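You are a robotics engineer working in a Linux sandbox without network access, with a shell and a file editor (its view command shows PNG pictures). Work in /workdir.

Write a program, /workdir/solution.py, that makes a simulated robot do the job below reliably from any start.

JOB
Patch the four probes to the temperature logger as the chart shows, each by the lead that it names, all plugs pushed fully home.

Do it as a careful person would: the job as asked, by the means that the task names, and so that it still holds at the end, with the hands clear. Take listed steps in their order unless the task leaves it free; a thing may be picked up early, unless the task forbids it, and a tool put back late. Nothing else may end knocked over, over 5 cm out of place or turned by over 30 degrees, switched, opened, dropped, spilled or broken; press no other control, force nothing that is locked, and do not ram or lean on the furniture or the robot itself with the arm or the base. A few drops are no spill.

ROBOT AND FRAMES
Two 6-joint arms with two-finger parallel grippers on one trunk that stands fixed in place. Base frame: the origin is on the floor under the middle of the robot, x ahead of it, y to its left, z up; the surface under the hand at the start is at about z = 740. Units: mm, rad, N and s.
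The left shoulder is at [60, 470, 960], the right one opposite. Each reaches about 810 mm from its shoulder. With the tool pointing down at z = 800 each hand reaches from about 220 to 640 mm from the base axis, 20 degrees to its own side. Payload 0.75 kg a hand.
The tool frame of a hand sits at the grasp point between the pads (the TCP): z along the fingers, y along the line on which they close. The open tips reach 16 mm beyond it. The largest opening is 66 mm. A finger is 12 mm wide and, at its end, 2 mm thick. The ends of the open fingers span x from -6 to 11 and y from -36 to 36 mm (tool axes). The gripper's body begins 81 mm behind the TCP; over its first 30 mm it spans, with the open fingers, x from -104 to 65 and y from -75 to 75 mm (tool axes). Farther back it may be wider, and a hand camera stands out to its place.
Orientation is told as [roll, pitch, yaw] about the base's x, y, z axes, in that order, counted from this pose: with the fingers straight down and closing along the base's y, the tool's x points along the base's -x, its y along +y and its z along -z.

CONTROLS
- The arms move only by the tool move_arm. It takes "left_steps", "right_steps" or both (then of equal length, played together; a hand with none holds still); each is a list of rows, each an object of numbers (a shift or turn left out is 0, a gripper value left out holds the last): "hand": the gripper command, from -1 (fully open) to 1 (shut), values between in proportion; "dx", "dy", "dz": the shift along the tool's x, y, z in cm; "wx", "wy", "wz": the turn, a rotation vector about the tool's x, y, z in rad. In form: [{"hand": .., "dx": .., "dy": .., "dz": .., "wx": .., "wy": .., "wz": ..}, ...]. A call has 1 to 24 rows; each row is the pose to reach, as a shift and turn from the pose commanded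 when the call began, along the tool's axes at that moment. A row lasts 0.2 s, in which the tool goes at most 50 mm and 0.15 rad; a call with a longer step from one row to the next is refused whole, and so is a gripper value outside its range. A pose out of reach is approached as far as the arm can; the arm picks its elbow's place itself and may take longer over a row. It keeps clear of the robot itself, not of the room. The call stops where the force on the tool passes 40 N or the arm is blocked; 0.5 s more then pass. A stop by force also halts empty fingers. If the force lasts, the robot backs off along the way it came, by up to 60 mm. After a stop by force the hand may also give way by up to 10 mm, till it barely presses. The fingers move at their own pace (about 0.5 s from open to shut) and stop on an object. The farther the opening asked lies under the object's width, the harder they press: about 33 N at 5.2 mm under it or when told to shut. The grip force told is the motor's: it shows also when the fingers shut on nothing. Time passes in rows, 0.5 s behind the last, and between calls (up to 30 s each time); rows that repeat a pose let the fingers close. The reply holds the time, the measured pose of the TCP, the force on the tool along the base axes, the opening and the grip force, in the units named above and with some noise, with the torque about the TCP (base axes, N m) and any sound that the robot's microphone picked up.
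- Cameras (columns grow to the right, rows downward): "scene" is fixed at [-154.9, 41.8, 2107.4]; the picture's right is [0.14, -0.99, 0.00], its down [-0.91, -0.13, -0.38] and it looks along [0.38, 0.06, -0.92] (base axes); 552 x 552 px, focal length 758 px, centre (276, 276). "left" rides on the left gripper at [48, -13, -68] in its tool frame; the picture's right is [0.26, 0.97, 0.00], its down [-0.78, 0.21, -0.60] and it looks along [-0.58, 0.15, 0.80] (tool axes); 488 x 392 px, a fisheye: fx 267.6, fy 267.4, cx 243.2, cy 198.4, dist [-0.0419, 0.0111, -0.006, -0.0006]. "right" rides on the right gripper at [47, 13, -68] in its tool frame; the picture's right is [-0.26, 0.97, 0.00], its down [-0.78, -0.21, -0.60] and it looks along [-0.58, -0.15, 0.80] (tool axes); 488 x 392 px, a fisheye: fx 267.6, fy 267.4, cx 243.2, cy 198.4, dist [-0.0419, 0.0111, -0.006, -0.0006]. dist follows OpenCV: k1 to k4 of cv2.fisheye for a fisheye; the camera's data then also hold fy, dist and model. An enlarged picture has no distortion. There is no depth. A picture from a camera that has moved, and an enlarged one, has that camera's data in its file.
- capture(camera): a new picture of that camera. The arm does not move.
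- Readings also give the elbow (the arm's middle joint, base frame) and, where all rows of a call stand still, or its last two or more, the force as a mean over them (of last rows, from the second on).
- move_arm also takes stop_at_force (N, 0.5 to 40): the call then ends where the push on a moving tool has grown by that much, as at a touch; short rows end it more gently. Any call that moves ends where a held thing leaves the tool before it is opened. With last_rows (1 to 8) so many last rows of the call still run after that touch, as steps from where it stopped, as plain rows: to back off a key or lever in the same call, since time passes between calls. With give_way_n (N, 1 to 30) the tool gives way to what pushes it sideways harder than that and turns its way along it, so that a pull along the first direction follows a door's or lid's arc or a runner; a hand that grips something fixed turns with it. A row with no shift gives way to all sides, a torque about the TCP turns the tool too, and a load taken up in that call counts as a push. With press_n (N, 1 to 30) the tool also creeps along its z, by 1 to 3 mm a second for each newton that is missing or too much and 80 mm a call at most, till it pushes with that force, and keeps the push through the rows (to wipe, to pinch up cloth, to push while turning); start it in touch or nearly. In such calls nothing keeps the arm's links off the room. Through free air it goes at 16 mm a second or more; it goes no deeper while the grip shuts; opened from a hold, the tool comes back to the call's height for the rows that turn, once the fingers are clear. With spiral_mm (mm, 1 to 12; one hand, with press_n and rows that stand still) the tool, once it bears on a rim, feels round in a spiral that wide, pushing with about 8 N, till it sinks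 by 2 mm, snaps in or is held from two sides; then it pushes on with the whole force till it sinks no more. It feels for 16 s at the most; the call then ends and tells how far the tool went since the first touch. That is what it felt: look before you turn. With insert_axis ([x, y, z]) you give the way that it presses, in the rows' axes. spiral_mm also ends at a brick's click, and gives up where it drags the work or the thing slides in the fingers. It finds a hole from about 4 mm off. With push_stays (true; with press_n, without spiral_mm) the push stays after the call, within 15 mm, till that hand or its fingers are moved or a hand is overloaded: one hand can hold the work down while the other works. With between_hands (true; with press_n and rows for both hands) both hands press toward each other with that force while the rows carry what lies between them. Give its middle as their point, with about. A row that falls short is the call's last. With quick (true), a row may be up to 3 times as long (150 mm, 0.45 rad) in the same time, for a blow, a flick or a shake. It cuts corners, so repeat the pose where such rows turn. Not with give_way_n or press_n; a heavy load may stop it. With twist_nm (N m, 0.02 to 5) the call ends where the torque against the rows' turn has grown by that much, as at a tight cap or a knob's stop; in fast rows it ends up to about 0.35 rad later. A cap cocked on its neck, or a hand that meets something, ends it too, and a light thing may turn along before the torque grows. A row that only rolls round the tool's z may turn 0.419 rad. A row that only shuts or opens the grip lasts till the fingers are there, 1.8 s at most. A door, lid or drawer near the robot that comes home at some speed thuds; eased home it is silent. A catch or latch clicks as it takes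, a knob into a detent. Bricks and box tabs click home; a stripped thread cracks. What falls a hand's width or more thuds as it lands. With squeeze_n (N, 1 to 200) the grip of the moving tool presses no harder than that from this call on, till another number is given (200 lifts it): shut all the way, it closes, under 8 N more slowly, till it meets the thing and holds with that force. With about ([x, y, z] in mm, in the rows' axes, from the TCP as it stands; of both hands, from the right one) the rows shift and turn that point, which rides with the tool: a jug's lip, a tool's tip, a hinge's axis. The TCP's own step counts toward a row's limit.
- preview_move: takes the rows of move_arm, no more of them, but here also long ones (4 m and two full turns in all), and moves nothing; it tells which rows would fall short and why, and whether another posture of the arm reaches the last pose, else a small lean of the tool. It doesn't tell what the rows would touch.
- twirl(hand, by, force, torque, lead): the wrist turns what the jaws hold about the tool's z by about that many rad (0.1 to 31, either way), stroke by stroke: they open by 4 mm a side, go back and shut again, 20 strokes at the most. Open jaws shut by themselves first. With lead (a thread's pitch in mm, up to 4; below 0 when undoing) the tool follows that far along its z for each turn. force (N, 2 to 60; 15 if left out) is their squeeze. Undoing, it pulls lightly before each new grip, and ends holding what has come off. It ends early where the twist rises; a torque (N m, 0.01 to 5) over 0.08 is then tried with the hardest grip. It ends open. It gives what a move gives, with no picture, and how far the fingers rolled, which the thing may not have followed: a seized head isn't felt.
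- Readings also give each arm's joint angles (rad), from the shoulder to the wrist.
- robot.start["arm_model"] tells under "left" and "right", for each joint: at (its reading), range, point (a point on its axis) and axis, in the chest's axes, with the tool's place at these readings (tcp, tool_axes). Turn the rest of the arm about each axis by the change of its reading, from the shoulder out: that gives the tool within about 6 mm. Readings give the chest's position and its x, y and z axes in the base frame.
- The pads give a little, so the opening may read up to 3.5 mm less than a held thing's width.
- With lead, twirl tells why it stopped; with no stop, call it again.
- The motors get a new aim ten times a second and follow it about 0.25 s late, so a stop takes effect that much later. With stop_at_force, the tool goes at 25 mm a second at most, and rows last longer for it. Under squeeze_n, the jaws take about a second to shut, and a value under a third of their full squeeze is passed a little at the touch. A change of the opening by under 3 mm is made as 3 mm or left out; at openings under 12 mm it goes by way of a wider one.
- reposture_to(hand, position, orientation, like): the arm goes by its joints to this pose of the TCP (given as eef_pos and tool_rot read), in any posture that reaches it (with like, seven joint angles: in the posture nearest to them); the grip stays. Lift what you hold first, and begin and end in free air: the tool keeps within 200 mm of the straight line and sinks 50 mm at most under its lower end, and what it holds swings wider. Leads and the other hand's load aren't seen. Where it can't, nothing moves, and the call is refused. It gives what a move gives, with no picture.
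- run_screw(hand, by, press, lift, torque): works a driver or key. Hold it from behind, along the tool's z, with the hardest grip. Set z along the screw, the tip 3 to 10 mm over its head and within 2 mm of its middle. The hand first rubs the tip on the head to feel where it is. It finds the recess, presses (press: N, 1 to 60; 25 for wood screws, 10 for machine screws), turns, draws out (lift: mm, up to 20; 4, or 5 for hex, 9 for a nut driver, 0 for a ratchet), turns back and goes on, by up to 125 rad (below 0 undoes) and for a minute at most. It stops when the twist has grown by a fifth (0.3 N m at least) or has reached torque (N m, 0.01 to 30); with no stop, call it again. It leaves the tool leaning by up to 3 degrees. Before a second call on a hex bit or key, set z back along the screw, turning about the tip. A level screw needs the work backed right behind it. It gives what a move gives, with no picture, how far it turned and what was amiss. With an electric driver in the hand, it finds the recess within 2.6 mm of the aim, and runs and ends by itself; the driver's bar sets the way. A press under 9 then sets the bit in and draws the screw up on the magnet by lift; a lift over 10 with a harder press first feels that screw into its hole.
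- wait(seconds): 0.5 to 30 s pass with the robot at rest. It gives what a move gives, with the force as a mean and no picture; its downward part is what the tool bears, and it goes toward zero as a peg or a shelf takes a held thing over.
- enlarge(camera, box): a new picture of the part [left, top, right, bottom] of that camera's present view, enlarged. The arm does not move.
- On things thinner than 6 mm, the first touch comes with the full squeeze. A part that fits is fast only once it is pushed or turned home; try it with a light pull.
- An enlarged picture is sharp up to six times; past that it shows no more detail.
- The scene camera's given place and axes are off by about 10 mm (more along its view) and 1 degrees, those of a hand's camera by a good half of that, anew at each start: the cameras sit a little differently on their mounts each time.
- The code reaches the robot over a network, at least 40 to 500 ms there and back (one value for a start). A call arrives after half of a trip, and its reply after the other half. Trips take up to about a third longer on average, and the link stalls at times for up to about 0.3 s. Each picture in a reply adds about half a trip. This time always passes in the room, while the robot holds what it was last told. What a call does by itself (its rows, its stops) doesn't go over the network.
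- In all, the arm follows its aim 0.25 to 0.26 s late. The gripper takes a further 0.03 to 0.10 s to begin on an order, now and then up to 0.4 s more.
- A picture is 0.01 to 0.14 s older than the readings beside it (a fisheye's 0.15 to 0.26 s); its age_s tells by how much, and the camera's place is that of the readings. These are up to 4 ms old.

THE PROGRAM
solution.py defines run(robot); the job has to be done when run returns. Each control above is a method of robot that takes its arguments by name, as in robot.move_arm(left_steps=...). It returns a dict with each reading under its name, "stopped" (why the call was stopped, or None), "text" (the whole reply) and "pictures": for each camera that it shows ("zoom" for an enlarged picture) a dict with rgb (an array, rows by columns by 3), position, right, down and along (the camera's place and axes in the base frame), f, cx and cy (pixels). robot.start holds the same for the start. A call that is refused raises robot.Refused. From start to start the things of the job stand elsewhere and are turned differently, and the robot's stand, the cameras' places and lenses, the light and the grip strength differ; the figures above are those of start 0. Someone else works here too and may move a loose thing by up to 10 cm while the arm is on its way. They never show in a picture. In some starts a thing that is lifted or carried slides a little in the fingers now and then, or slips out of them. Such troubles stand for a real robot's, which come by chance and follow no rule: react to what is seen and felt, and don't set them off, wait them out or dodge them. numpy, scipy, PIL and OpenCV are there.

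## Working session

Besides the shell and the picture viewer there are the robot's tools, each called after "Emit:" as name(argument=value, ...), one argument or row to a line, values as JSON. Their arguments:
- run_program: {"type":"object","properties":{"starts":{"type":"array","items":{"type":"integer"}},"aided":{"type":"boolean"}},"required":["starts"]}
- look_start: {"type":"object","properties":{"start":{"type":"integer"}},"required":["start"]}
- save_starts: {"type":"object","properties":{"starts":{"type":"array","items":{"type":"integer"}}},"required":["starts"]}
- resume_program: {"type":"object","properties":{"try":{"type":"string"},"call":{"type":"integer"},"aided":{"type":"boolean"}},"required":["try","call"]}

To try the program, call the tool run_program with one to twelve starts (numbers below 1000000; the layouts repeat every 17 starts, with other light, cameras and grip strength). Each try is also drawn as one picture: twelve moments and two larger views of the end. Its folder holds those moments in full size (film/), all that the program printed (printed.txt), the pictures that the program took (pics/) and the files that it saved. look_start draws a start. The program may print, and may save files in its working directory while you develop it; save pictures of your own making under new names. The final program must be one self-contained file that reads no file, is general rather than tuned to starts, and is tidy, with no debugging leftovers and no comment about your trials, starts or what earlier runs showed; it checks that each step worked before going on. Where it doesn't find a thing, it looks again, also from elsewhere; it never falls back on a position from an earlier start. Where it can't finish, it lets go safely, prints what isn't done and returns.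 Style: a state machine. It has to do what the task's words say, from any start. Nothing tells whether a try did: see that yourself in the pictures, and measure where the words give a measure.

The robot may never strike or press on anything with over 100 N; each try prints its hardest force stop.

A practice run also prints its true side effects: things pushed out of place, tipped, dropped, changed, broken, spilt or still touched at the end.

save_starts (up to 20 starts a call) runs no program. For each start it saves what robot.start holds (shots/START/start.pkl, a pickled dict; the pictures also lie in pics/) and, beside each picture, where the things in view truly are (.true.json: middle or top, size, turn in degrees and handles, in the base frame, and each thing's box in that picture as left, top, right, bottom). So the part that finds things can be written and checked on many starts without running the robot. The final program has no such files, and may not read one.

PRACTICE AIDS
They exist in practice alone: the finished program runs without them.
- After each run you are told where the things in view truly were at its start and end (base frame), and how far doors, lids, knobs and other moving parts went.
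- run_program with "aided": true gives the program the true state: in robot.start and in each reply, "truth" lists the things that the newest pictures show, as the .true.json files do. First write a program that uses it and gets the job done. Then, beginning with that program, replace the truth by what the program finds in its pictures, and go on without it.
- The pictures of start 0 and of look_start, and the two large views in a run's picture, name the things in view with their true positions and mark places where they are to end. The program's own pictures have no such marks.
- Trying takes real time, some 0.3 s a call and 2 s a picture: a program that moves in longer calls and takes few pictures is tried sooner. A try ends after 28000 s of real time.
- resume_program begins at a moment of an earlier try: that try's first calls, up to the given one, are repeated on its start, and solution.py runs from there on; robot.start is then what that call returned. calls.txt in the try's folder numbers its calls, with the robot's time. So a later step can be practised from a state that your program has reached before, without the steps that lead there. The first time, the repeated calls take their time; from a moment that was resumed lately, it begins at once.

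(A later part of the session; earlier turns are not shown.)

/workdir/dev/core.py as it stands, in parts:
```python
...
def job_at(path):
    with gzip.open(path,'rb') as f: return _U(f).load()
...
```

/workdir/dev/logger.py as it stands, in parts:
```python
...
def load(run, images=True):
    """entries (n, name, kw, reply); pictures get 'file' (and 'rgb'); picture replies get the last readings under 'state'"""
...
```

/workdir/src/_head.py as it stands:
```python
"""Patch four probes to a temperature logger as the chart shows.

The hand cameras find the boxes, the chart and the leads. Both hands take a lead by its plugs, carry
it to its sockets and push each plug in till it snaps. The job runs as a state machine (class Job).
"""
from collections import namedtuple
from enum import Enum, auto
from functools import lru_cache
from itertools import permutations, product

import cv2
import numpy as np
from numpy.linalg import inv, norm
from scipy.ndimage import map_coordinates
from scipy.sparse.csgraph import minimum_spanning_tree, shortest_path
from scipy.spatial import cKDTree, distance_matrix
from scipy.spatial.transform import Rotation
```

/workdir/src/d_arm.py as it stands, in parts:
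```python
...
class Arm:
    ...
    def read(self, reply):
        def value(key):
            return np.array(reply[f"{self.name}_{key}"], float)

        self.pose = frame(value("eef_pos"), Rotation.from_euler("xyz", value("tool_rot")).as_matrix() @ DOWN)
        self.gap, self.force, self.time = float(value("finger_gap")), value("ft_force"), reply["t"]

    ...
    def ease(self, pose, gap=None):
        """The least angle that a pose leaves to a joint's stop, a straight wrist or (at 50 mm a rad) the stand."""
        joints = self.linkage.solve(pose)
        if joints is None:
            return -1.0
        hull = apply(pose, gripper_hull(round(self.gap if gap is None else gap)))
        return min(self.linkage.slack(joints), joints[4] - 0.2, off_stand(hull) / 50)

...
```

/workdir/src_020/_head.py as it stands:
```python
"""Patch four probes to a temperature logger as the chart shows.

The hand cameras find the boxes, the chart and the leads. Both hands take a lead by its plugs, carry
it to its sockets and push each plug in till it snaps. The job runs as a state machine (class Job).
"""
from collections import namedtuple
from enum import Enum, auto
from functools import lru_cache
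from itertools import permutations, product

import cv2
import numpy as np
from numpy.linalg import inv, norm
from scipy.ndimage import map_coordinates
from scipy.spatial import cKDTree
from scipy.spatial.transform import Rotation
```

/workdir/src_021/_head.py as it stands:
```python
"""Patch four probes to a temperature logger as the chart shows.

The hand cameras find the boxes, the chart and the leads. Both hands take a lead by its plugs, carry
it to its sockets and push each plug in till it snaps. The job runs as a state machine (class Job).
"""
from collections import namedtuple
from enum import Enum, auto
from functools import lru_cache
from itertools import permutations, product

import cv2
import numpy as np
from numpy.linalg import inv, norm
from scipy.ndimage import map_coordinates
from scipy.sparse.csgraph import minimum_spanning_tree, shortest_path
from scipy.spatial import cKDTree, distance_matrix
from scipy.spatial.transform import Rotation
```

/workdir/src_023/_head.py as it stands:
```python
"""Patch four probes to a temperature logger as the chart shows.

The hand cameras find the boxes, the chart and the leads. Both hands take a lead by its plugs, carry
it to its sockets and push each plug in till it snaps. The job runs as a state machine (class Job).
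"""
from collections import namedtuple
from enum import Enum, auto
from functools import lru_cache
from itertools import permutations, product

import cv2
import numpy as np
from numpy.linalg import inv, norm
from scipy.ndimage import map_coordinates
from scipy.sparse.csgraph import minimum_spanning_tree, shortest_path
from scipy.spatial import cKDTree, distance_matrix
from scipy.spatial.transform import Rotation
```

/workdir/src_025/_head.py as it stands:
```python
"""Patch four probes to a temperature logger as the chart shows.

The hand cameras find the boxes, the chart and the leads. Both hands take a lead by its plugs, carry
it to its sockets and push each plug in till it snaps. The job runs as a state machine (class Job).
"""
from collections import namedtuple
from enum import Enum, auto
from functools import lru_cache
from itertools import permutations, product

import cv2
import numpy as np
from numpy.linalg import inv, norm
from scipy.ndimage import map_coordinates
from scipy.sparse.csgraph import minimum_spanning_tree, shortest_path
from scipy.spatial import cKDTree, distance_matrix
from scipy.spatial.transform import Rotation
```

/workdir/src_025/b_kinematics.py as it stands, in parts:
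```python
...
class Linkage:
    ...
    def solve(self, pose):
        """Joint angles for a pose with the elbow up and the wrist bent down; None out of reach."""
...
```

View /workdir/runs/025_start1004/film.png

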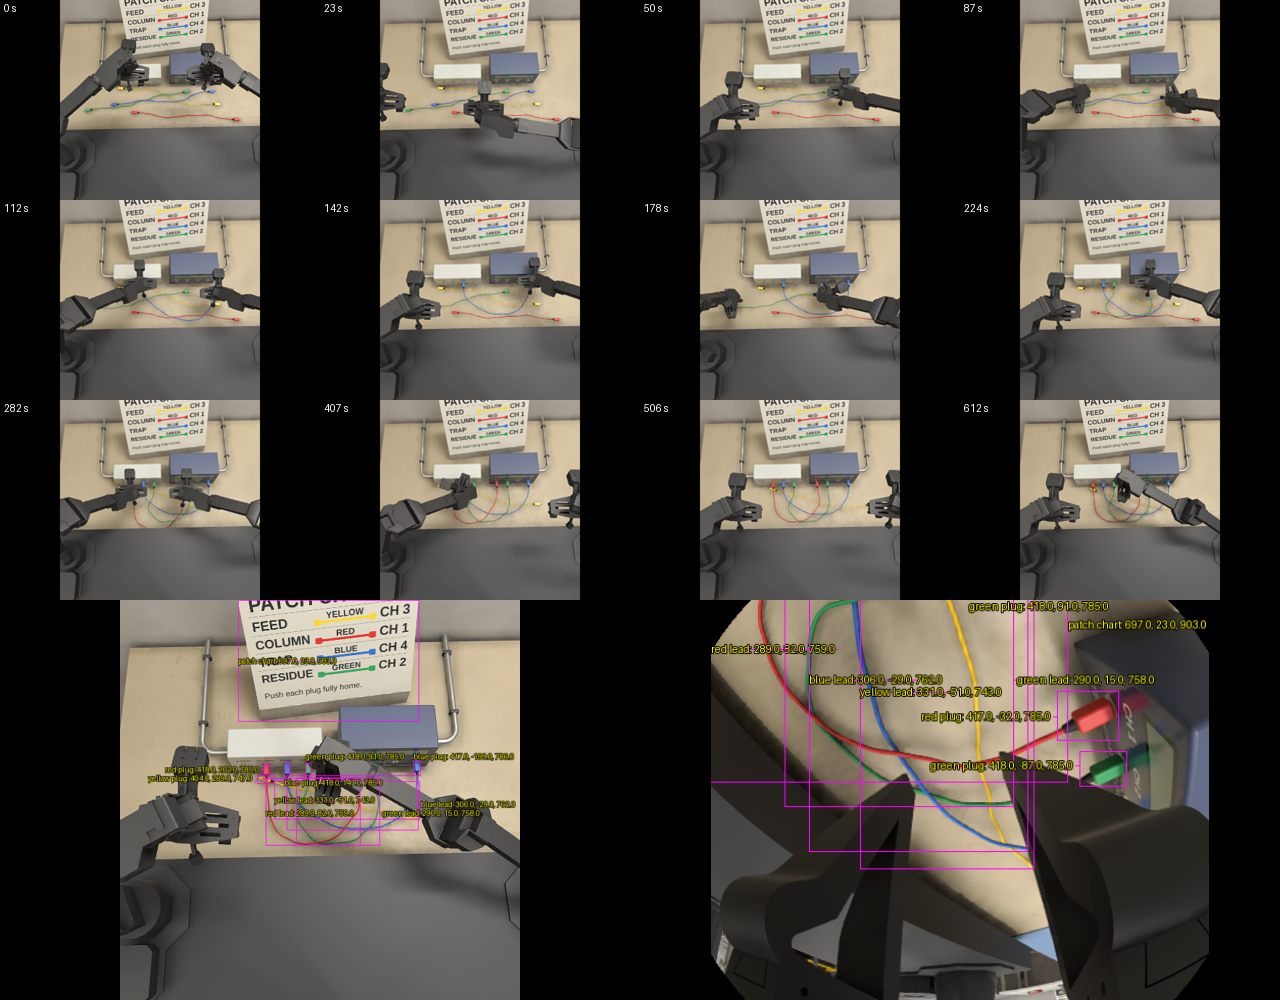

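```bash
cd /workdir; cat > dev/t40.py <<'EOF'
from core import *
d='/workdir/runs/025_start1004'
L={e[0]:e for e in load(d,False) if e[1]!='note'}
for n in (423,424,425):
    kw,r=L[n][2:]; print(n,L[n][1],{k:len(v) if isinstance(v,list) else v for k,v in kw.items()},r.get('stopped'),[l for l in r['text'].split('\n') if 'reach' in l])
    if 'right_eef_pos' in r: print(r['right_eef_pos'],r['right_tool_rot'],r['right_joint angles'])
job=job_at(d+'/states/425_recover.pkl'); a=job.right
print(a.linkage.limits.T, a.linkage.solve(a.pose), a.ease(a.pose))
print(sorted(glob.glob(d+'/states/42[0-5]_*')))
EOF
python3 dev/t40.py; cat > dev/grips.py <<'EOF'
import re,sys,glob,numpy as np,collections
rows=[]
for f in sorted(sum((glob.glob(f'/workdir/runs/{r}_*/debug.txt') for r in sys.argv[1].split(',')),[])):
    L=open(f).read().split('\n')
    for i,l in enumerate(L):
        if '] grip [' in l:
            v=re.findall(r'\[([^\]]*)\]',l); tip=np.array(v[1].split(),float); ang=np.array(v[2].split(),float); gap,cost,clear=map(float,l.split(']')[-1].split())
            res=None; g=None
            for x in L[i+1:]:
                if '] gap ' in x: g=float(x.split()[-1])
                if 'SETBACK' in x: res=x.split('SETBACK ')[1][:22]; break
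                if re.search(r'\] (LIFT|APPROACH|LAY_DOWN)',x): res='ok'; break
            rows.append((f[14:-10],int(l.split(']')[0][1:]),tip,ang,gap,cost,clear,g,res))
by=collections.defaultdict(list)
for r in rows:
    if r[8] and 'another' not in r[8] and 'no longer' not in r[8]: by[(abs(r[2][0])>20,round(abs(r[3][1])/5.73))].append(r)
for k in sorted(by):
    print(k,sum(r[8]=='ok' or ('drawn' in str(r[8])) or (k[0] and (r[7] or 0)>2) for r in by[k]),'/',len(by[k]))
    for r in by[k]:
        if r[8]!='ok' or k[1]>3: print('     ',r[0][:3],r[0][9:],r[1],r[2],r[3].round(),'gap',r[4],'cost',r[5],'clear',r[6],'->',r[7],r[8][:12])
EOF
python3 dev/grips.py 021,023,025 | sed 's/  */ /g'
```

```text
423 move_arm {'right_steps': 2} None []
[350.4, 23.3, 821.7] [0.004, -0.145, -1.827] [1.052, 1.18, 0.0, 0.391, -0.04, 1.71, 2.876]
424 move_arm {'right_steps': 3} None []
[349.2, 21.9, 848.7] [0.002, -0.152, -1.833] [1.052, 1.211, 0.0, 0.237, -0.04, 1.838, 2.876]
425 move_arm {'right_steps': 20} None ['right hand out of reach, approached as far as the arm can: row 2 (row 2: the arm is stretched; short by 36.0 mm and 0.0 rad)']
[341.7, 17.3, 867.3] [-0.005, -0.176, -1.832] [1.059, 1.192, 0.0, 0.218, -0.04, 1.902, 2.882]
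[[-3.054 -1.815  0.035 -3.054 -1.833 -3.054]
 [ 3.054  1.222  3.107  3.054  2.199  3.054]] None -1.0
['/workdir/runs/025_start1004/states/420_drag.pkl', '/workdir/runs/025_start1004/states/422_recover.pkl', '/workdir/runs/025_start1004/states/425_recover.pkl']
(np.False_, 0) 181 / 188
 021 1 228 [ 6.6 -0.1 -3.1] [-166. 0. -32.] gap 27.47 cost 29.04 clear 14.09 -> None a move was s
 021 1 253 [ 6.6 -0.1 -3.1] [-166. 0. -32.] gap 27.47 cost 28.22 clear 13.5 -> None a move was s
 025 1002 366 [-2.5 0. -3.9] [ -0. 0. -23.] gap 25.0 cost 0.0 clear 193.88 -> 18.2 the fingers 
 025 1002 385 [-2.5 0. -3.9] [ -0. 0. -23.] gap 25.0 cost 0.22 clear 190.22 -> 18.2 the fingers 
 025 1002 404 [-2.5 0. -3.9] [ -0. 0. -23.] gap 25.0 cost 0.33 clear 187.46 -> 18.2 the fingers 
 025 1002 423 [-2.5 0. -3.9] [ -0. 0. -23.] gap 25.0 cost 0.7 clear 183.82 -> 18.4 the fingers 
 025 1005 352 [-2.5 0. -0.2] [ -0. 0. -23.] gap 25.0 cost 4.46 clear 128.83 -> 9.2 the fingers 
(np.False_, 1) 26 / 28
 025 1004 341 [ 6.5 0.2 -2.8] [-166. -6. -23.] gap 28.17 cost 54.15 clear 9.19 -> None a move was s
 025 1004 366 [ 6.5 0.2 -2.8] [-166. -6. -23.] gap 28.17 cost 65.28 clear 9.42 -> None a move was s
(np.False_, 2) 14 / 14
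(np.False_, 3) 30 / 31
 025 1011 173 [ 1.4 0.3 -0.5] [ 14. 17. -23.] gap 29.54 cost 10.91 clear 37.89 -> 18.4 the fingers 
(np.False_, 4) 25 / 27
 021 16 124 [-6.5 -0.1 0.1] [-14. -23. -16.] gap 30.2 cost 6.9 clear 46.56 -> 12.9 ok
 021 16 149 [-2.5 -0.1 0.3] [ -0. 23. -23.] gap 27.73 cost 3.12 clear 260.89 -> 12.9 ok
 021 16 227 [-6.5 -0.1 0.1] [-14. -23. -16.] gap 30.2 cost 8.25 clear 54.05 -> 14.4 ok
 021 16 260 [-2.5 -0.1 0.3] [ -0. 23. -23.] gap 27.73 cost 3.12 clear 50.29 -> 12.9 ok
 021 4 49 [-6.5 -0.1 0.1] [-14. -23. -16.] gap 30.2 cost 8.53 clear 35.79 -> 15.2 ok
 021 7 49 [-2.5 0.2 0.7] [-14. -23. -23.] gap 30.2 cost 5.12 clear 44.13 -> 15.9 ok
 021 9 123 [-2.5 0.1 0.3] [ -0. -23. -23.] gap 27.73 cost 3.12 clear 58.25 -> 12.9 ok
 023 17 49 [-6.5 -0.1 0.1] [-14. -23. -16.] gap 30.2 cost 8.58 clear 37.1 -> 15.3 ok
 023 19 49 [-6.5 -0.2 -0.4] [ 0. -23. -16.] gap 27.73 cost 4.9 clear 32.41 -> 15.5 ok
 023 27 304 [-2.5 -0.1 0.3] [ -0. 23. -23.] gap 27.73 cost 3.27 clear 266.32 -> 13.0 ok
 023 31 49 [-2.5 0.2 0.7] [-14. -23. -23.] gap 30.2 cost 6.35 clear 44.44 -> 13.8 ok
 023 31 64 [-2.5 -0.2 0.7] [ 14. 23. -23.] gap 30.2 cost 5.46 clear 73.16 -> 15.5 ok
 023 31 318 [-2.5 0.1 0.3] [ -0. -23. -23.] gap 27.73 cost 3.73 clear 311.19 -> 12.9 ok
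 023 32 49 [-2.5 0.2 0.7] [-14. -23. -23.] gap 30.2 cost 5.12 clear 43.97 -> 15.0 ok
 023 32 74 [-2.5 -0.1 0.3] [ -0. 23. -23.] gap 22.73 cost 7.86 clear 42.51 -> 15.9 ok
 023 32 153 [-2.5 -0.1 0.3] [ -0. 23. -23.] gap 27.73 cost 4.98 clear 42.0 -> 15.9 ok
 025 1001 49 [ 1.5 -0.1 0.3] [ -0. 23. -23.] gap 27.73 cost 5.23 clear 42.56 -> 15.4 ok
 025 1001 74 [-2.5 0.2 0.7] [-14. -23. -23.] gap 30.2 cost 5.98 clear 38.92 -> 15.0 ok
 025 1002 206 [-2.5 -0.1 0.3] [ -0. 23. -23.] gap 27.73 cost 3.12 clear 55.62 -> 15.8 the fingers 
 025 1002 225 [-2.5 -0.1 0.3] [ -0. 23. -23.] gap 27.73 cost 3.91 clear 54.88 -> 15.8 the fingers 
 025 1002 246 [-6.5 -0.1 0.3] [ -0. 23. -23.] gap 27.73 cost 4.45 clear 56.0 -> 13.0 ok
 025 1004 234 [-2.5 0.1 0.3] [ -0. -23. -23.] gap 27.73 cost 3.73 clear 242.19 -> 12.9 ok
 025 1005 49 [-6.5 -0.2 -0.4] [ 0. -23. -16.] gap 27.73 cost 4.9 clear 31.89 -> 13.0 ok
 025 1005 440 [ 5.4 -0.4 1. ] [ -0. 23. -32.] gap 22.73 cost 10.16 clear 52.81 -> 13.0 ok
 025 1007 49 [-6.5 -0.1 0.1] [-14. -23. -16.] gap 30.2 cost 8.28 clear 36.12 -> 15.0 ok
 025 1011 49 [-2.5 -0.1 0.3] [ -0. 23. -23.] gap 27.73 cost 3.95 clear 209.06 -> 13.1 ok
 025 1012 125 [-2.5 0.1 0.3] [ -0. -23. -23.] gap 27.73 cost 3.12 clear 55.84 -> 12.9 ok
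(np.False_, 5) 13 / 15
 021 7 64 [-2.3 -0.9 2. ] [ 14. 29. -23.] gap 30.83 cost 7.83 clear 61.74 -> 15.6 ok
 021 8 111 [-2.5 0.7 1.4] [ -0. -29. -23.] gap 28.36 cost 4.5 clear 233.76 -> 16.3 ok
 023 23 90 [-6.4 -0.6 1.3] [ 14. 29. -16.] gap 30.83 cost 10.63 clear 43.73 -> 15.5 ok
 023 28 61 [-2.3 -0.9 2. ] [ 14. 29. -23.] gap 30.83 cost 8.21 clear 40.99 -> 14.9 ok
 023 28 172 [-2.5 -0.7 1.4] [ -0. 29. -23.] gap 28.36 cost 5.08 clear 222.63 -> 15.5 ok
 023 28 187 [-2.5 0.7 1.4] [ -0. -29. -23.] gap 28.36 cost 5.83 clear 230.08 -> 16.2 ok
 023 29 271 [-6.5 0.4 0.7] [ 0. -29. -16.] gap 28.36 cost 7.17 clear 79.56 -> 16.2 the fingers 
 023 29 294 [-6.5 0.4 0.7] [ 0. -29. -16.] gap 28.36 cost 7.66 clear 79.13 -> 16.2 the fingers 
 023 29 317 [-6.5 0.4 0.7] [ 0. -29. -16.] gap 28.36 cost 9.84 clear 79.34 -> 15.0 ok
 025 1001 425 [2.5 0.7 1.4] [180. 29. -23.] gap 28.36 cost 22.95 clear 105.45 -> 13.4 ok
 025 1001 462 [-6.9 1.5 2.7] [ 14. -29. -32.] gap 30.83 cost 10.67 clear 285.78 -> 15.0 ok
 025 1002 120 [-6.2 -1.3 2.7] [ 14. 29. -32.] gap 30.83 cost 20.83 clear 17.59 -> 16.2 ok
 025 1009 88 [-6.4 -0.6 1.3] [ 14. 29. -16.] gap 30.83 cost 10.7 clear 44.97 -> 14.8 ok
 025 1010 64 [-2.3 -0.9 2. ] [ 14. 29. -23.] gap 30.83 cost 7.67 clear 61.59 -> 15.5 ok
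 025 1011 64 [-2.5 0.7 1.4] [ -0. -29. -23.] gap 28.36 cost 4.5 clear 230.93 -> 16.0 ok
(np.False_, 6) 2 / 4
 021 1 203 [2.1 1.5 2.5] [-166. 34. -16.] gap 26.43 cost 23.44 clear 19.55 -> 0.0 the fingers 
 023 22 204 [ 2. -2. 3.1] [ 14. 34. -23.] gap 26.43 cost 34.59 clear 19.94 -> 15.0 ok
 025 1004 301 [2.1 1.5 2.5] [-166. 34. -16.] gap 26.43 cost 23.42 clear 22.89 -> 0.0 the fingers 
 025 1008 205 [ 2. -2. 3.1] [ 14. 34. -23.] gap 26.43 cost 36.97 clear 21.93 -> 15.6 ok
(np.True_, 3) 0 / 1
 025 1004 324 [-27.7 -0.8 -2.2] [-14. -17. -23.] gap 12.5 cost 58.76 clear 10.0 -> None a move was s
(np.True_, 4) 3 / 3
 023 17 278 [-27.7 -0.8 -1.7] [-14. -23. -23.] gap 17.5 cost 21.86 clear 7.52 -> 6.1 the blue plu
 023 32 134 [-27.7 0.5 -1. ] [ 14. 23. -32.] gap 17.5 cost 17.15 clear 15.84 -> 4.6 the blue plu
 025 1003 141 [-27.7 -0.8 -1.7] [-14. -23. -23.] gap 17.5 cost 25.76 clear 9.48 -> 2.6 the blue plu
(np.True_, 5) 2 / 2
 021 16 241 [-27.7 0.8 -1.2] [ 14. 29. -23.] gap 17.5 cost 12.34 clear 22.91 -> 6.8 the yellow p
 023 32 115 [-27.7 0.8 -1.2] [ 14. 29. -23.] gap 17.5 cost 25.89 clear 13.47 -> 4.8 the blue plu
(np.True_, 6) 1 / 1
 021 1 278 [-28.2 -1.1 -1.5] [-166. 34. -16.] gap 17.5 cost 31.13 clear 13.67 -> 2.2 the yellow p
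```

```bash
cd /workdir && wc -l src/*.py && cat src/_head.py src/a_geometry.py src/b_kinematics.py src/c_models.py
```

```text
    17 src/_head.py
   189 src/a_geometry.py
    63 src/b_kinematics.py
   174 src/c_models.py
   219 src/d_arm.py
   296 src/e_vision.py
    83 src/f_chart.py
   194 src/g_plan.py
   760 src/z_run.py
  1995 total
"""Patch four probes to a temperature logger as the chart shows.

The hand cameras find the boxes, the chart and the leads. Both hands take a lead by its plugs, carry
it to its sockets and push each plug in till it snaps. The job runs as a state machine (class Job).
"""
from collections import namedtuple
from enum import Enum, auto
from functools import lru_cache
from itertools import permutations, product

import cv2
import numpy as np
from numpy.linalg import inv, norm
from scipy.ndimage import map_coordinates
from scipy.sparse.csgraph import minimum_spanning_tree, shortest_path
from scipy.spatial import cKDTree, distance_matrix
from scipy.spatial.transform import Rotation
# --------------------------------------------------------------------------- geometry

X, Y, Z = np.eye(3)
GREY = np.ones(3) / 3


def unit(v):
    v = np.asarray(v, float)
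    return v / np.maximum(norm(v, axis=-1, keepdims=True), 1e-9)


def frame(place=(0, 0, 0), axes=np.eye(3)):
    """A pose as a 4 x 4 matrix."""
    pose = np.eye(4)
    pose[:3, :3], pose[:3, 3] = axes, place
    return pose


def turn(vector):
    return frame(axes=cv2.Rodrigues(np.asarray(vector, float))[0])


def rotvec(pose):
    return Rotation.from_matrix(pose[:3, :3]).as_rotvec()


def nudge(six):
    """The pose that turns by six[:3] and shifts by six[3:]."""
    return frame(six[3:]) @ turn(six[:3])


def apply(pose, points):
    return np.asarray(points, float) @ pose[:3, :3].T + pose[:3, 3]


def gap_between(a, b):
    """Distance and angle between two poses."""
    return norm(a[:3, 3] - b[:3, 3]), norm(rotvec(inv(a) @ b))


def raised(pose, height):
    return frame(height * Z) @ pose


def heading(pose):
    return np.arctan2(pose[1, 0], pose[0, 0])


def wrapped(angle, about=0.0):
    """The same angle, within half a turn of another."""
    return (angle - about + np.pi) % (2 * np.pi) - np.pi + about


def grid(*ranges):
    return np.stack(np.meshgrid(*ranges, indexing="ij"), -1).reshape(-1, len(ranges))


# --------------------------------------------------------------------------- pictures

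class View:
    """A picture and the pose of its camera; fix corrects that pose in the camera's own axes."""

    def __init__(self, picture, fix=np.eye(4)):
        axes = np.stack([picture[key] for key in ("right", "down", "along")], 1)
        self.pose = frame(picture["position"], Rotation.from_matrix(axes).as_matrix()) @ fix
        self.focal = np.array([picture["f"], picture.get("fy", picture["f"])])
        self.centre = np.array([picture["cx"], picture["cy"]]) - 0.5
        self.dist = picture.get("dist") if picture.get("model") == "fisheye" else None
        self.rgb = np.asarray(picture.get("rgb", np.zeros((1, 1, 3))), np.float32)

    @property
    def eye(self):
        return self.pose[:3, 3]

    def project(self, points):
        local = (np.asarray(points, float) - self.eye) @ self.pose[:3, :3]
        if self.dist is None:
            flat = local[..., :2] / np.maximum(local[..., 2:], 1e-3)
        else:
            radius = np.maximum(norm(local[..., :2], axis=-1, keepdims=True), 1e-9)
            angle = np.minimum(np.arctan2(radius, local[..., 2:]), 1.5)
            bent = angle * (1 + sum(k * angle ** (2 * i + 2) for i, k in enumerate(self.dist)))
            flat = local[..., :2] * bent / radius
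        return flat * self.focal + self.centre

    def rays(self, pixels):
        """Directions through pixels of an enlarged (undistorted) picture."""
        flat = (np.asarray(pixels, float) - self.centre) / self.focal
        return unit(np.concatenate([flat, np.ones_like(flat[..., :1])], -1)) @ self.pose[:3, :3].T

    def holds(self, pixels, margin=1.0):
        size = np.array(self.rgb.shape[1::-1]) - 1
        return np.all((pixels >= margin) & (pixels <= size - margin), -1)


def sample(image, pixels):
    """Bilinear values of a colour image."""
    where = [pixels[..., 1], pixels[..., 0]]
    return np.stack([map_coordinates(image[..., k], where, order=1, mode="nearest") for k in range(3)], -1)


def smooth(image, sigma):
    return cv2.GaussianBlur(np.ascontiguousarray(image, np.float32), (0, 0), sigma)


# An outline is an array of samples, each a point, a tangent, the way in which the picture rises
# across the edge, and the mix of red, green and blue that rises.

def edge(start, end, count, towards, mix=GREY):
    points = start + np.linspace(0, 1, count)[:, None] * (end - start)
    return np.stack(np.broadcast_arrays(points, unit(end - start), towards, mix), 1)


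def ring(centre, radius, outward, count, mix=GREY):
    """A circle about the x axis; the picture rises outward (1) or inward (-1)."""
    angles = np.arange(count) * 2 * np.pi / count
    spokes = np.outer(np.cos(angles), Y) + np.outer(np.sin(angles), Z)
    return np.stack(np.broadcast_arrays(centre + radius * spokes, np.cross(X, spokes), outward * spokes, mix), 1)


def project_outline(view, pose, outline):
    """Pixels of an outline, and there the unit normals that point to its brighter side."""
    points, tangents, towards = outline[:, 0], outline[:, 1], outline[:, 2]
    pixels, ahead, beside = view.project(apply(pose, [points, points + 0.1 * tangents, points + 0.1 * towards]))
    normals = unit((ahead - pixels)[:, ::-1] * [1, -1])
    return pixels, normals * np.sign(np.sum(normals * (beside - pixels), 1))[:, None]


def find_edges(image, pixels, normals, mixes, reach):
    """Along each normal, the offset to the best rising edge and its steepness."""
    steps = np.arange(-np.ceil(reach) - 1.5, np.ceil(reach) + 1.6, 0.5)
    profile = np.sum(sample(image, pixels[:, None] + steps[:, None] * normals[:, None]) * mixes[:, None], -1)
    slope, steps = profile[:, 2:] - profile[:, :-2], steps[1:-1]
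    inner = slope[:, 1:-1]
    peak = (inner >= slope[:, :-2]) & (inner >= slope[:, 2:])
    best = np.argmax(np.where(peak, inner, 0) * np.exp(-0.5 * (steps[1:-1] / reach) ** 2), 1)
    rows = np.arange(len(best))
    before, at, after = (slope[rows, best + k] for k in range(3))
    shift = np.clip(0.5 * (before - after) / np.minimum(before - 2 * at + after, -1e-6), -1, 1)
    return steps[best + 1] + 0.5 * shift, np.where(peak[rows, best], at, 0)


Fit = namedtuple("Fit", "pose found")


def fit_outline(view, image, outline_at, guess, pivot, spread, reaches, start=None):
    """Move a model till its outline lies on the image's edges.

    The pose may differ from guess by about spread (turns, then shifts, in the pivot's axes).
    Returns the pose, and which outline samples met an edge.
    """
    spread = np.asarray(spread, float)
    relative = inv(pivot) @ guess
    offset = np.eye(4) if start is None else inv(pivot) @ start @ inv(relative)
    six = np.r_[rotvec(offset), offset[:3, 3]]
    steps = np.diag([1e-4] * 3 + [1e-2] * 3)
    for reach in reaches:
        pose = pivot @ nudge(six) @ relative
        outline = outline_at(pose)
        if len(outline) < 8:
            return Fit(pose, np.zeros(1, bool))
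        pixels, normals = project_outline(view, pose, outline)
        offsets, steepness = find_edges(image, pixels, normals, outline[:, 3], reach)
        steepness *= view.holds(pixels, 3)
        usable = steepness > max(0.25 * np.percentile(steepness, 85), 1.0)
        targets = np.sum(pixels * normals, 1) + offsets

        def misses(value):
            moved = apply(pivot @ nudge(value) @ relative, outline[:, 0])
            return np.sum(view.project(moved) * normals, 1) - targets

        for scale in (reach, reach / 2, reach / 3, reach / 3):
            miss = misses(six)
            slopes = np.stack([(misses(six + step) - miss) / step.sum() for step in steps], 1)
            weights = usable / (1 + (miss / scale) ** 2) ** 2 / (0.8 + 0.4 * reach) ** 2
            normal = slopes.T @ (slopes * weights[:, None]) + np.diag(spread ** -2.0)
            six = six - np.linalg.solve(normal, slopes.T @ (weights * miss) + six / spread ** 2)
    return Fit(pivot @ nudge(six) @ relative, usable & (np.abs(misses(six)) < 1.0))


def best_shift(view, image, outline, pose, shifts, width):
    """Of some shifts in the base frame, the one that lays the outline on the best edges: score and pose."""
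    _, normals = project_outline(view, pose, outline)
    pixels = view.project(apply(pose, outline[:, 0]) + shifts[:, None])
    soft = smooth(image, 0.6 * width)
    rise = sample(soft, pixels + width * normals) - sample(soft, pixels - width * normals)
    rise = np.sum(rise * outline[:, 3], -1)
    scores = np.mean(np.sign(rise) * np.sqrt(np.abs(rise)) * view.holds(pixels), 1)
    return scores.max(), frame(shifts[np.argmax(scores)]) @ pose
# --------------------------------------------------------------------------- kinematics

DOWN = np.diag([-1.0, 1.0, -1.0])       # the tool's axes with the fingers straight down
MOVING = [0, 1, 3, 4, 5, 6]             # the third of the seven joint readings is a dummy


class Linkage:
    """Forward and inverse kinematics of one arm, from the model that the robot gives."""

    def __init__(self, model, chest):
        self.rest = np.array(model["at"])[MOVING]
        self.limits = np.array(model["range"])[MOVING]
        self.points = apply(chest, model["point"])[MOVING]
        self.axes = unit(np.array(model["axis"])[MOVING] @ chest[:3, :3].T)
        self.tool = chest @ frame(model["tcp"], Rotation.from_matrix(np.transpose(model["tool_axes"])).as_matrix())

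    def forward(self, joints):
        """The tool's pose, and how it turns and shifts with each joint."""
        chain, points, axes = np.eye(4), [], []
        for point, axis, change in zip(self.points, self.axes, joints - self.rest):
            points.append(apply(chain, point))
            axes.append(chain[:3, :3] @ axis)
            link = turn(axis * change)
            link[:3, 3] = point - link[:3, :3] @ point
            chain = chain @ link
        pose = chain @ self.tool
        return pose, np.vstack([np.transpose(axes), np.cross(axes, pose[:3, 3] - points).T])

    def solve(self, pose):
        """Joint angles for a pose with the elbow up and the wrist bent down; None out of reach."""
        shoulder, elbow, wrist = self.points[[1, 2, 4]]
        upper, fore = norm(elbow - shoulder), norm(wrist - elbow)
        reach = apply(pose @ inv(self.tool), wrist) - shoulder
        span = norm(reach)
        if not abs(upper - fore) + 1 < span < upper + fore - 1:
            return None

        def bearing(v):
            return np.arctan2(v[1], v[0])

        def dip(v):
            return np.arctan2(norm(v[:2]), v[2])

        def opposite(a, b, c):
            return np.arccos((a * a + b * b - c * c) / (2 * a * b))

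        joints = self.rest.copy()
        joints[0] += self.axes[0, 2] * (bearing(reach) - bearing(wrist - shoulder))
        for sign, v in ((1, reach), (-1, wrist - shoulder)):
            joints[1] += sign * (dip(v) - opposite(upper, norm(v), fore))
            joints[2] -= sign * opposite(upper, fore, norm(v))
        joints[3:] = 0
        straight, slopes = self.forward(joints)
        roll, bend = slopes[:3, 3], slopes[:3, 4]
        basis = np.stack([np.cross(bend, roll), bend, roll], 1)
        rest = basis.T @ pose[:3, :3] @ straight[:3, :3].T @ basis
        joints[3:] = (np.arctan2(rest[1, 2], rest[0, 2]), np.arccos(np.clip(rest[2, 2], -1, 1)),
                      np.arctan2(rest[2, 1], -rest[2, 0]) * np.sign(slopes[:3, 5] @ roll))
        return joints

    def slack(self, joints):
        """The least angle that any joint has left to the end of its range."""
        return min(np.min(joints - self.limits[:, 0]), np.min(self.limits[:, 1] - joints))
# --------------------------------------------------------------------------- the things and their outlines

TABLE_Z = 740.0
TABLE_DEPTH = 300.0                     # from its near edge to the faces of the boxes
TIP_Z = 16.0                            # the fingertips, in the tool frame
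FULL_GAP = 66.0
PLUG_HALF = np.array([15.0, 7.0, 7.0])  # a plug's body; its x points along the pin
PLUG_ROUND = 2.5
PIN_LENGTH = 10.0
BOOT_LENGTH = 10.0                      # the black sleeve where the cord leaves the body
BOOT_RADII = (3.05, 4.8)
CORD_RADIUS = 2.0
LEAD_LENGTH = 555.0                     # with the bodies of both plugs
PITCH = 56.0                            # from socket to socket
SOCKET_Z = 42.0
RING_RADII = (3.25, 9.15, 10.6)          # the hole, the bright ring and the dark rim round it

# A lead's look against the grey-balanced table: its hue, how vivid it is at the least (blue has to
# outdo the logger), and the mix of red, green and blue that shows its edges.
Look = namedtuple("Look", "hue vivid mix")
COLOURS = {"red": Look(0, 1.0, X - Y), "yellow": Look(87, 1.0, Y - Z),
           "green": Look(158, 1.0, Y - X), "blue": Look(245, 1.5, Z - X)}


def finger_outline(gap):
    """The edges of both fingertips as the hand's camera sees them, in the tool frame."""
    parts = []
    for side in (1, -1):
        flip = np.array([1, side, 1])
        near, far = np.array([5.44, gap / 2, TIP_Z]), np.array([-4.35, gap / 2, TIP_Z])
        outer, inner = np.array([0.204, 0.435, -1]), np.array([-0.352, 0.096, -1])
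        corner = near + 1.93 * Y
        parts += [edge((corner + 2 * outer) * flip, (corner + 16 * outer) * flip, 14, X + Z),
                  edge((near - 1.5 * X) * flip, (far + 1.5 * X) * flip, 10, (Z - Y) * flip),
                  edge((far + 2 * inner) * flip, (far + 24 * inner) * flip, 14, (-X - Y) * flip)]
    return np.concatenate(parts)


def behind_fingers(points, eye, gap, margin):
    """Which points (tool frame) the fingers hide from the eye."""
    depths = np.arange(0.0, 72.0, 1.5)
    share = (TIP_Z - depths - eye[2]) / np.maximum(points[:, 2:] - eye[2], 1e-3)
    x, y = (eye[k] + share * (points[:, k:k + 1] - eye[k]) for k in (0, 1))
    y = np.abs(y) - gap / 2
    inside = ((share < 1) & (x > -4.35 - 0.352 * depths - margin) & (x < 5.44 + 0.21 * depths + margin)
              & (y > 0.096 * depths - margin) & (y < 2 + 0.44 * depths + margin))
    return inside.any(1)


@lru_cache(maxsize=None)
def gripper_hull(gap):
    """Points on the outside of the fingers, their rail, the cameras and the wrist, in the tool frame."""
    depths = np.arange(0.0, 97.0, 8.0)
    width = gap / 2 + np.minimum(2 + 0.42 * depths, 26)
    lines = np.linspace(np.maximum(-4.4 - 0.352 * depths, -26), np.minimum(5.5 + 0.21 * depths, 22), 3)
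    fingers = [np.stack([x, side * width, TIP_Z - depths], 1) for x in lines for side in (1, -1)]
    return np.concatenate(fingers + [grid([-25, 32], np.arange(-75, 76, 15), [-81, -95, -108]),
                                     grid([-104, -80, -55], [-24, 0, 24], [-92, -128]),
                                     grid([45, 65], [-25, 0, 25], [-58, -85]),
                                     grid([-32, 32], [-36, 36], [-130, -165, -200])])


def behind_block(points, eye, low, high):
    """Which points an upright block, given by two corners, hides from the eye."""
    sight = points - eye
    sight = np.where(np.abs(sight) < 1e-6, 1e-6, sight)
    first, second = (low - eye) / sight, (high - eye) / sight
    enter, leave = np.minimum(first, second).max(1), np.maximum(first, second).min(1)
    return (enter < leave) & (enter < 1) & (leave > 0)


def behind_plug(points, eye, margin):
    """Which points (plug frame) a plug's body hides from the eye."""
    return behind_block(points, eye, -PLUG_HALF - margin, PLUG_HALF + margin)


def behind_rod(points, eye, xs, radii):
    """Which points (plug frame) a round part on the plug's axis hides from the eye."""
    share = np.linspace(0.6, 0.995, 80)[:, None]
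    spots = eye + share * (points - eye)[:, None]
    radius = np.interp(spots[..., 0], xs, radii, left=0, right=0)
    return np.any(norm(spots[..., 1:], axis=-1) < radius, 1)


def plug_outline(eye, colour):
    """The silhouette of a plug's rounded body and of its boot, from an eye in the plug's frame."""
    mix = COLOURS[colour].mix
    core, body = PLUG_HALF - PLUG_ROUND, []
    for k, axis in enumerate(np.eye(3)):
        others = [i for i in range(3) if i != k]
        for signs in grid((1, -1), (1, -1)):
            middle = np.zeros(3)
            middle[others] = signs * core[others]
            sight = (eye - middle) * (1 - axis)
            lean = min(PLUG_ROUND / norm(sight), 1.0)
            for way in (1, -1):
                normal = lean * unit(sight) + way * np.sqrt(1 - lean ** 2) * np.cross(axis, unit(sight))
                if np.all(normal[others] * signs >= 0):
                    touch = middle + PLUG_ROUND * normal
                    body.append(edge(touch - core[k] * axis, touch + core[k] * axis, int(3 * core[k]), -normal, mix))
    body = np.concatenate(body)
    base, end = -PLUG_HALF[0], -PLUG_HALF[0] - BOOT_LENGTH
    body = body[~behind_rod(body[:, 0], eye, (end, base), np.add(BOOT_RADII, 0.7))]

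    sight = unit(eye * (1 - X))
    boot = []
    for way in (1, -1):
        lean = BOOT_RADII[1] / norm(eye[1:])
        slope = (BOOT_RADII[1] - BOOT_RADII[0]) / BOOT_LENGTH
        lean = np.clip(lean + slope * (eye[0] - base) / norm(eye[1:]), -1, 1)
        normal = lean * sight + way * np.sqrt(1 - lean ** 2) * np.cross(X, sight)
        boot.append(edge(end * X + BOOT_RADII[0] * normal, base * X + BOOT_RADII[1] * normal, 14, normal)[1:-4])
    boot = np.concatenate(boot)
    parts = [body, boot[~behind_plug(boot[:, 0], eye, 0.3)]]
    if eye[0] < base - 10:
        collar = ring(base * X, BOOT_RADII[1], 1, 48, mix)
        rim = ring(end * X, BOOT_RADII[0], 1, 48)
        clear = np.abs(rim[:, 0] @ np.cross(X, sight)) > CORD_RADIUS
        parts += [collar[collar[:, 2] @ sight > 0.3], rim[clear & (rim[:, 2] @ sight < 0)]]
    return np.concatenate(parts)


def socket_place(index):
    """A socket in its box's frame: x into the face, y to the left, z up, from the middle of the row."""
    return (1.5 - index) * PITCH * Y


def loop_between(first, second):
    """Points along a lead, seen from above, when its plugs are in the sockets at two places."""
    angles = np.linspace(0, np.pi, 60)
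    across, out = np.sign(np.cos(angles)) * np.abs(np.cos(angles)) ** 0.8, np.abs(np.sin(angles)) ** 0.8
    loops = [(first + second + np.outer(across, first - second)) / 2 - np.outer(out, depth * X)
             for depth in range(40, 280, 5)]
    return min(loops, key=lambda loop: abs(norm(np.diff(loop, axis=0), axis=1).sum() - LEAD_LENGTH))


def socket_outline(index, pale_face):
    centre = socket_place(index)
    rings = [ring(centre, RING_RADII[0], 1, 16), ring(centre, RING_RADII[1], -1, 40)]
    return np.concatenate(rings + [ring(centre, RING_RADII[2], 1, 40)] * pale_face)


class Block:
    """An upright block, given by two corners in the frame of its pose."""

    def __init__(self, pose, low, high):
        self.pose, self.low, self.high = pose, np.array(low), np.array(high)

    def hides(self, points, eye, margin=0.0):
        """Which points the block hides, with its face put forward by a margin."""
        to_block = inv(self.pose)
        return behind_block(apply(to_block, points), apply(to_block, eye), self.low - margin * X, self.high)

    def distances(self, points):
        """How far points are from the block; below 0 inside it."""
        local = apply(inv(self.pose), points)
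        outside = np.maximum(self.low - local, local - self.high)
        return norm(np.maximum(outside, 0), axis=-1) + np.minimum(outside.max(-1), 0)


class Box(Block):
    """The pale probe box or the dark logger; its pose is that of the middle of its row of sockets."""

    def __init__(self, pose, pale):
        depth, height = (80, 95) if pale else (120, 130)
        super().__init__(pose, (0, -122, -SOCKET_Z - 30), (depth, 122, height - SOCKET_Z))
        self.pale = pale

    def socket(self, index):
        return self.pose @ frame(socket_place(index))

    def plug_in(self, index):
        """The space that a seated plug and the start of its cord take up."""
        return Block(self.socket(index), (-46, -8, -9), (0, 8, 8))
```

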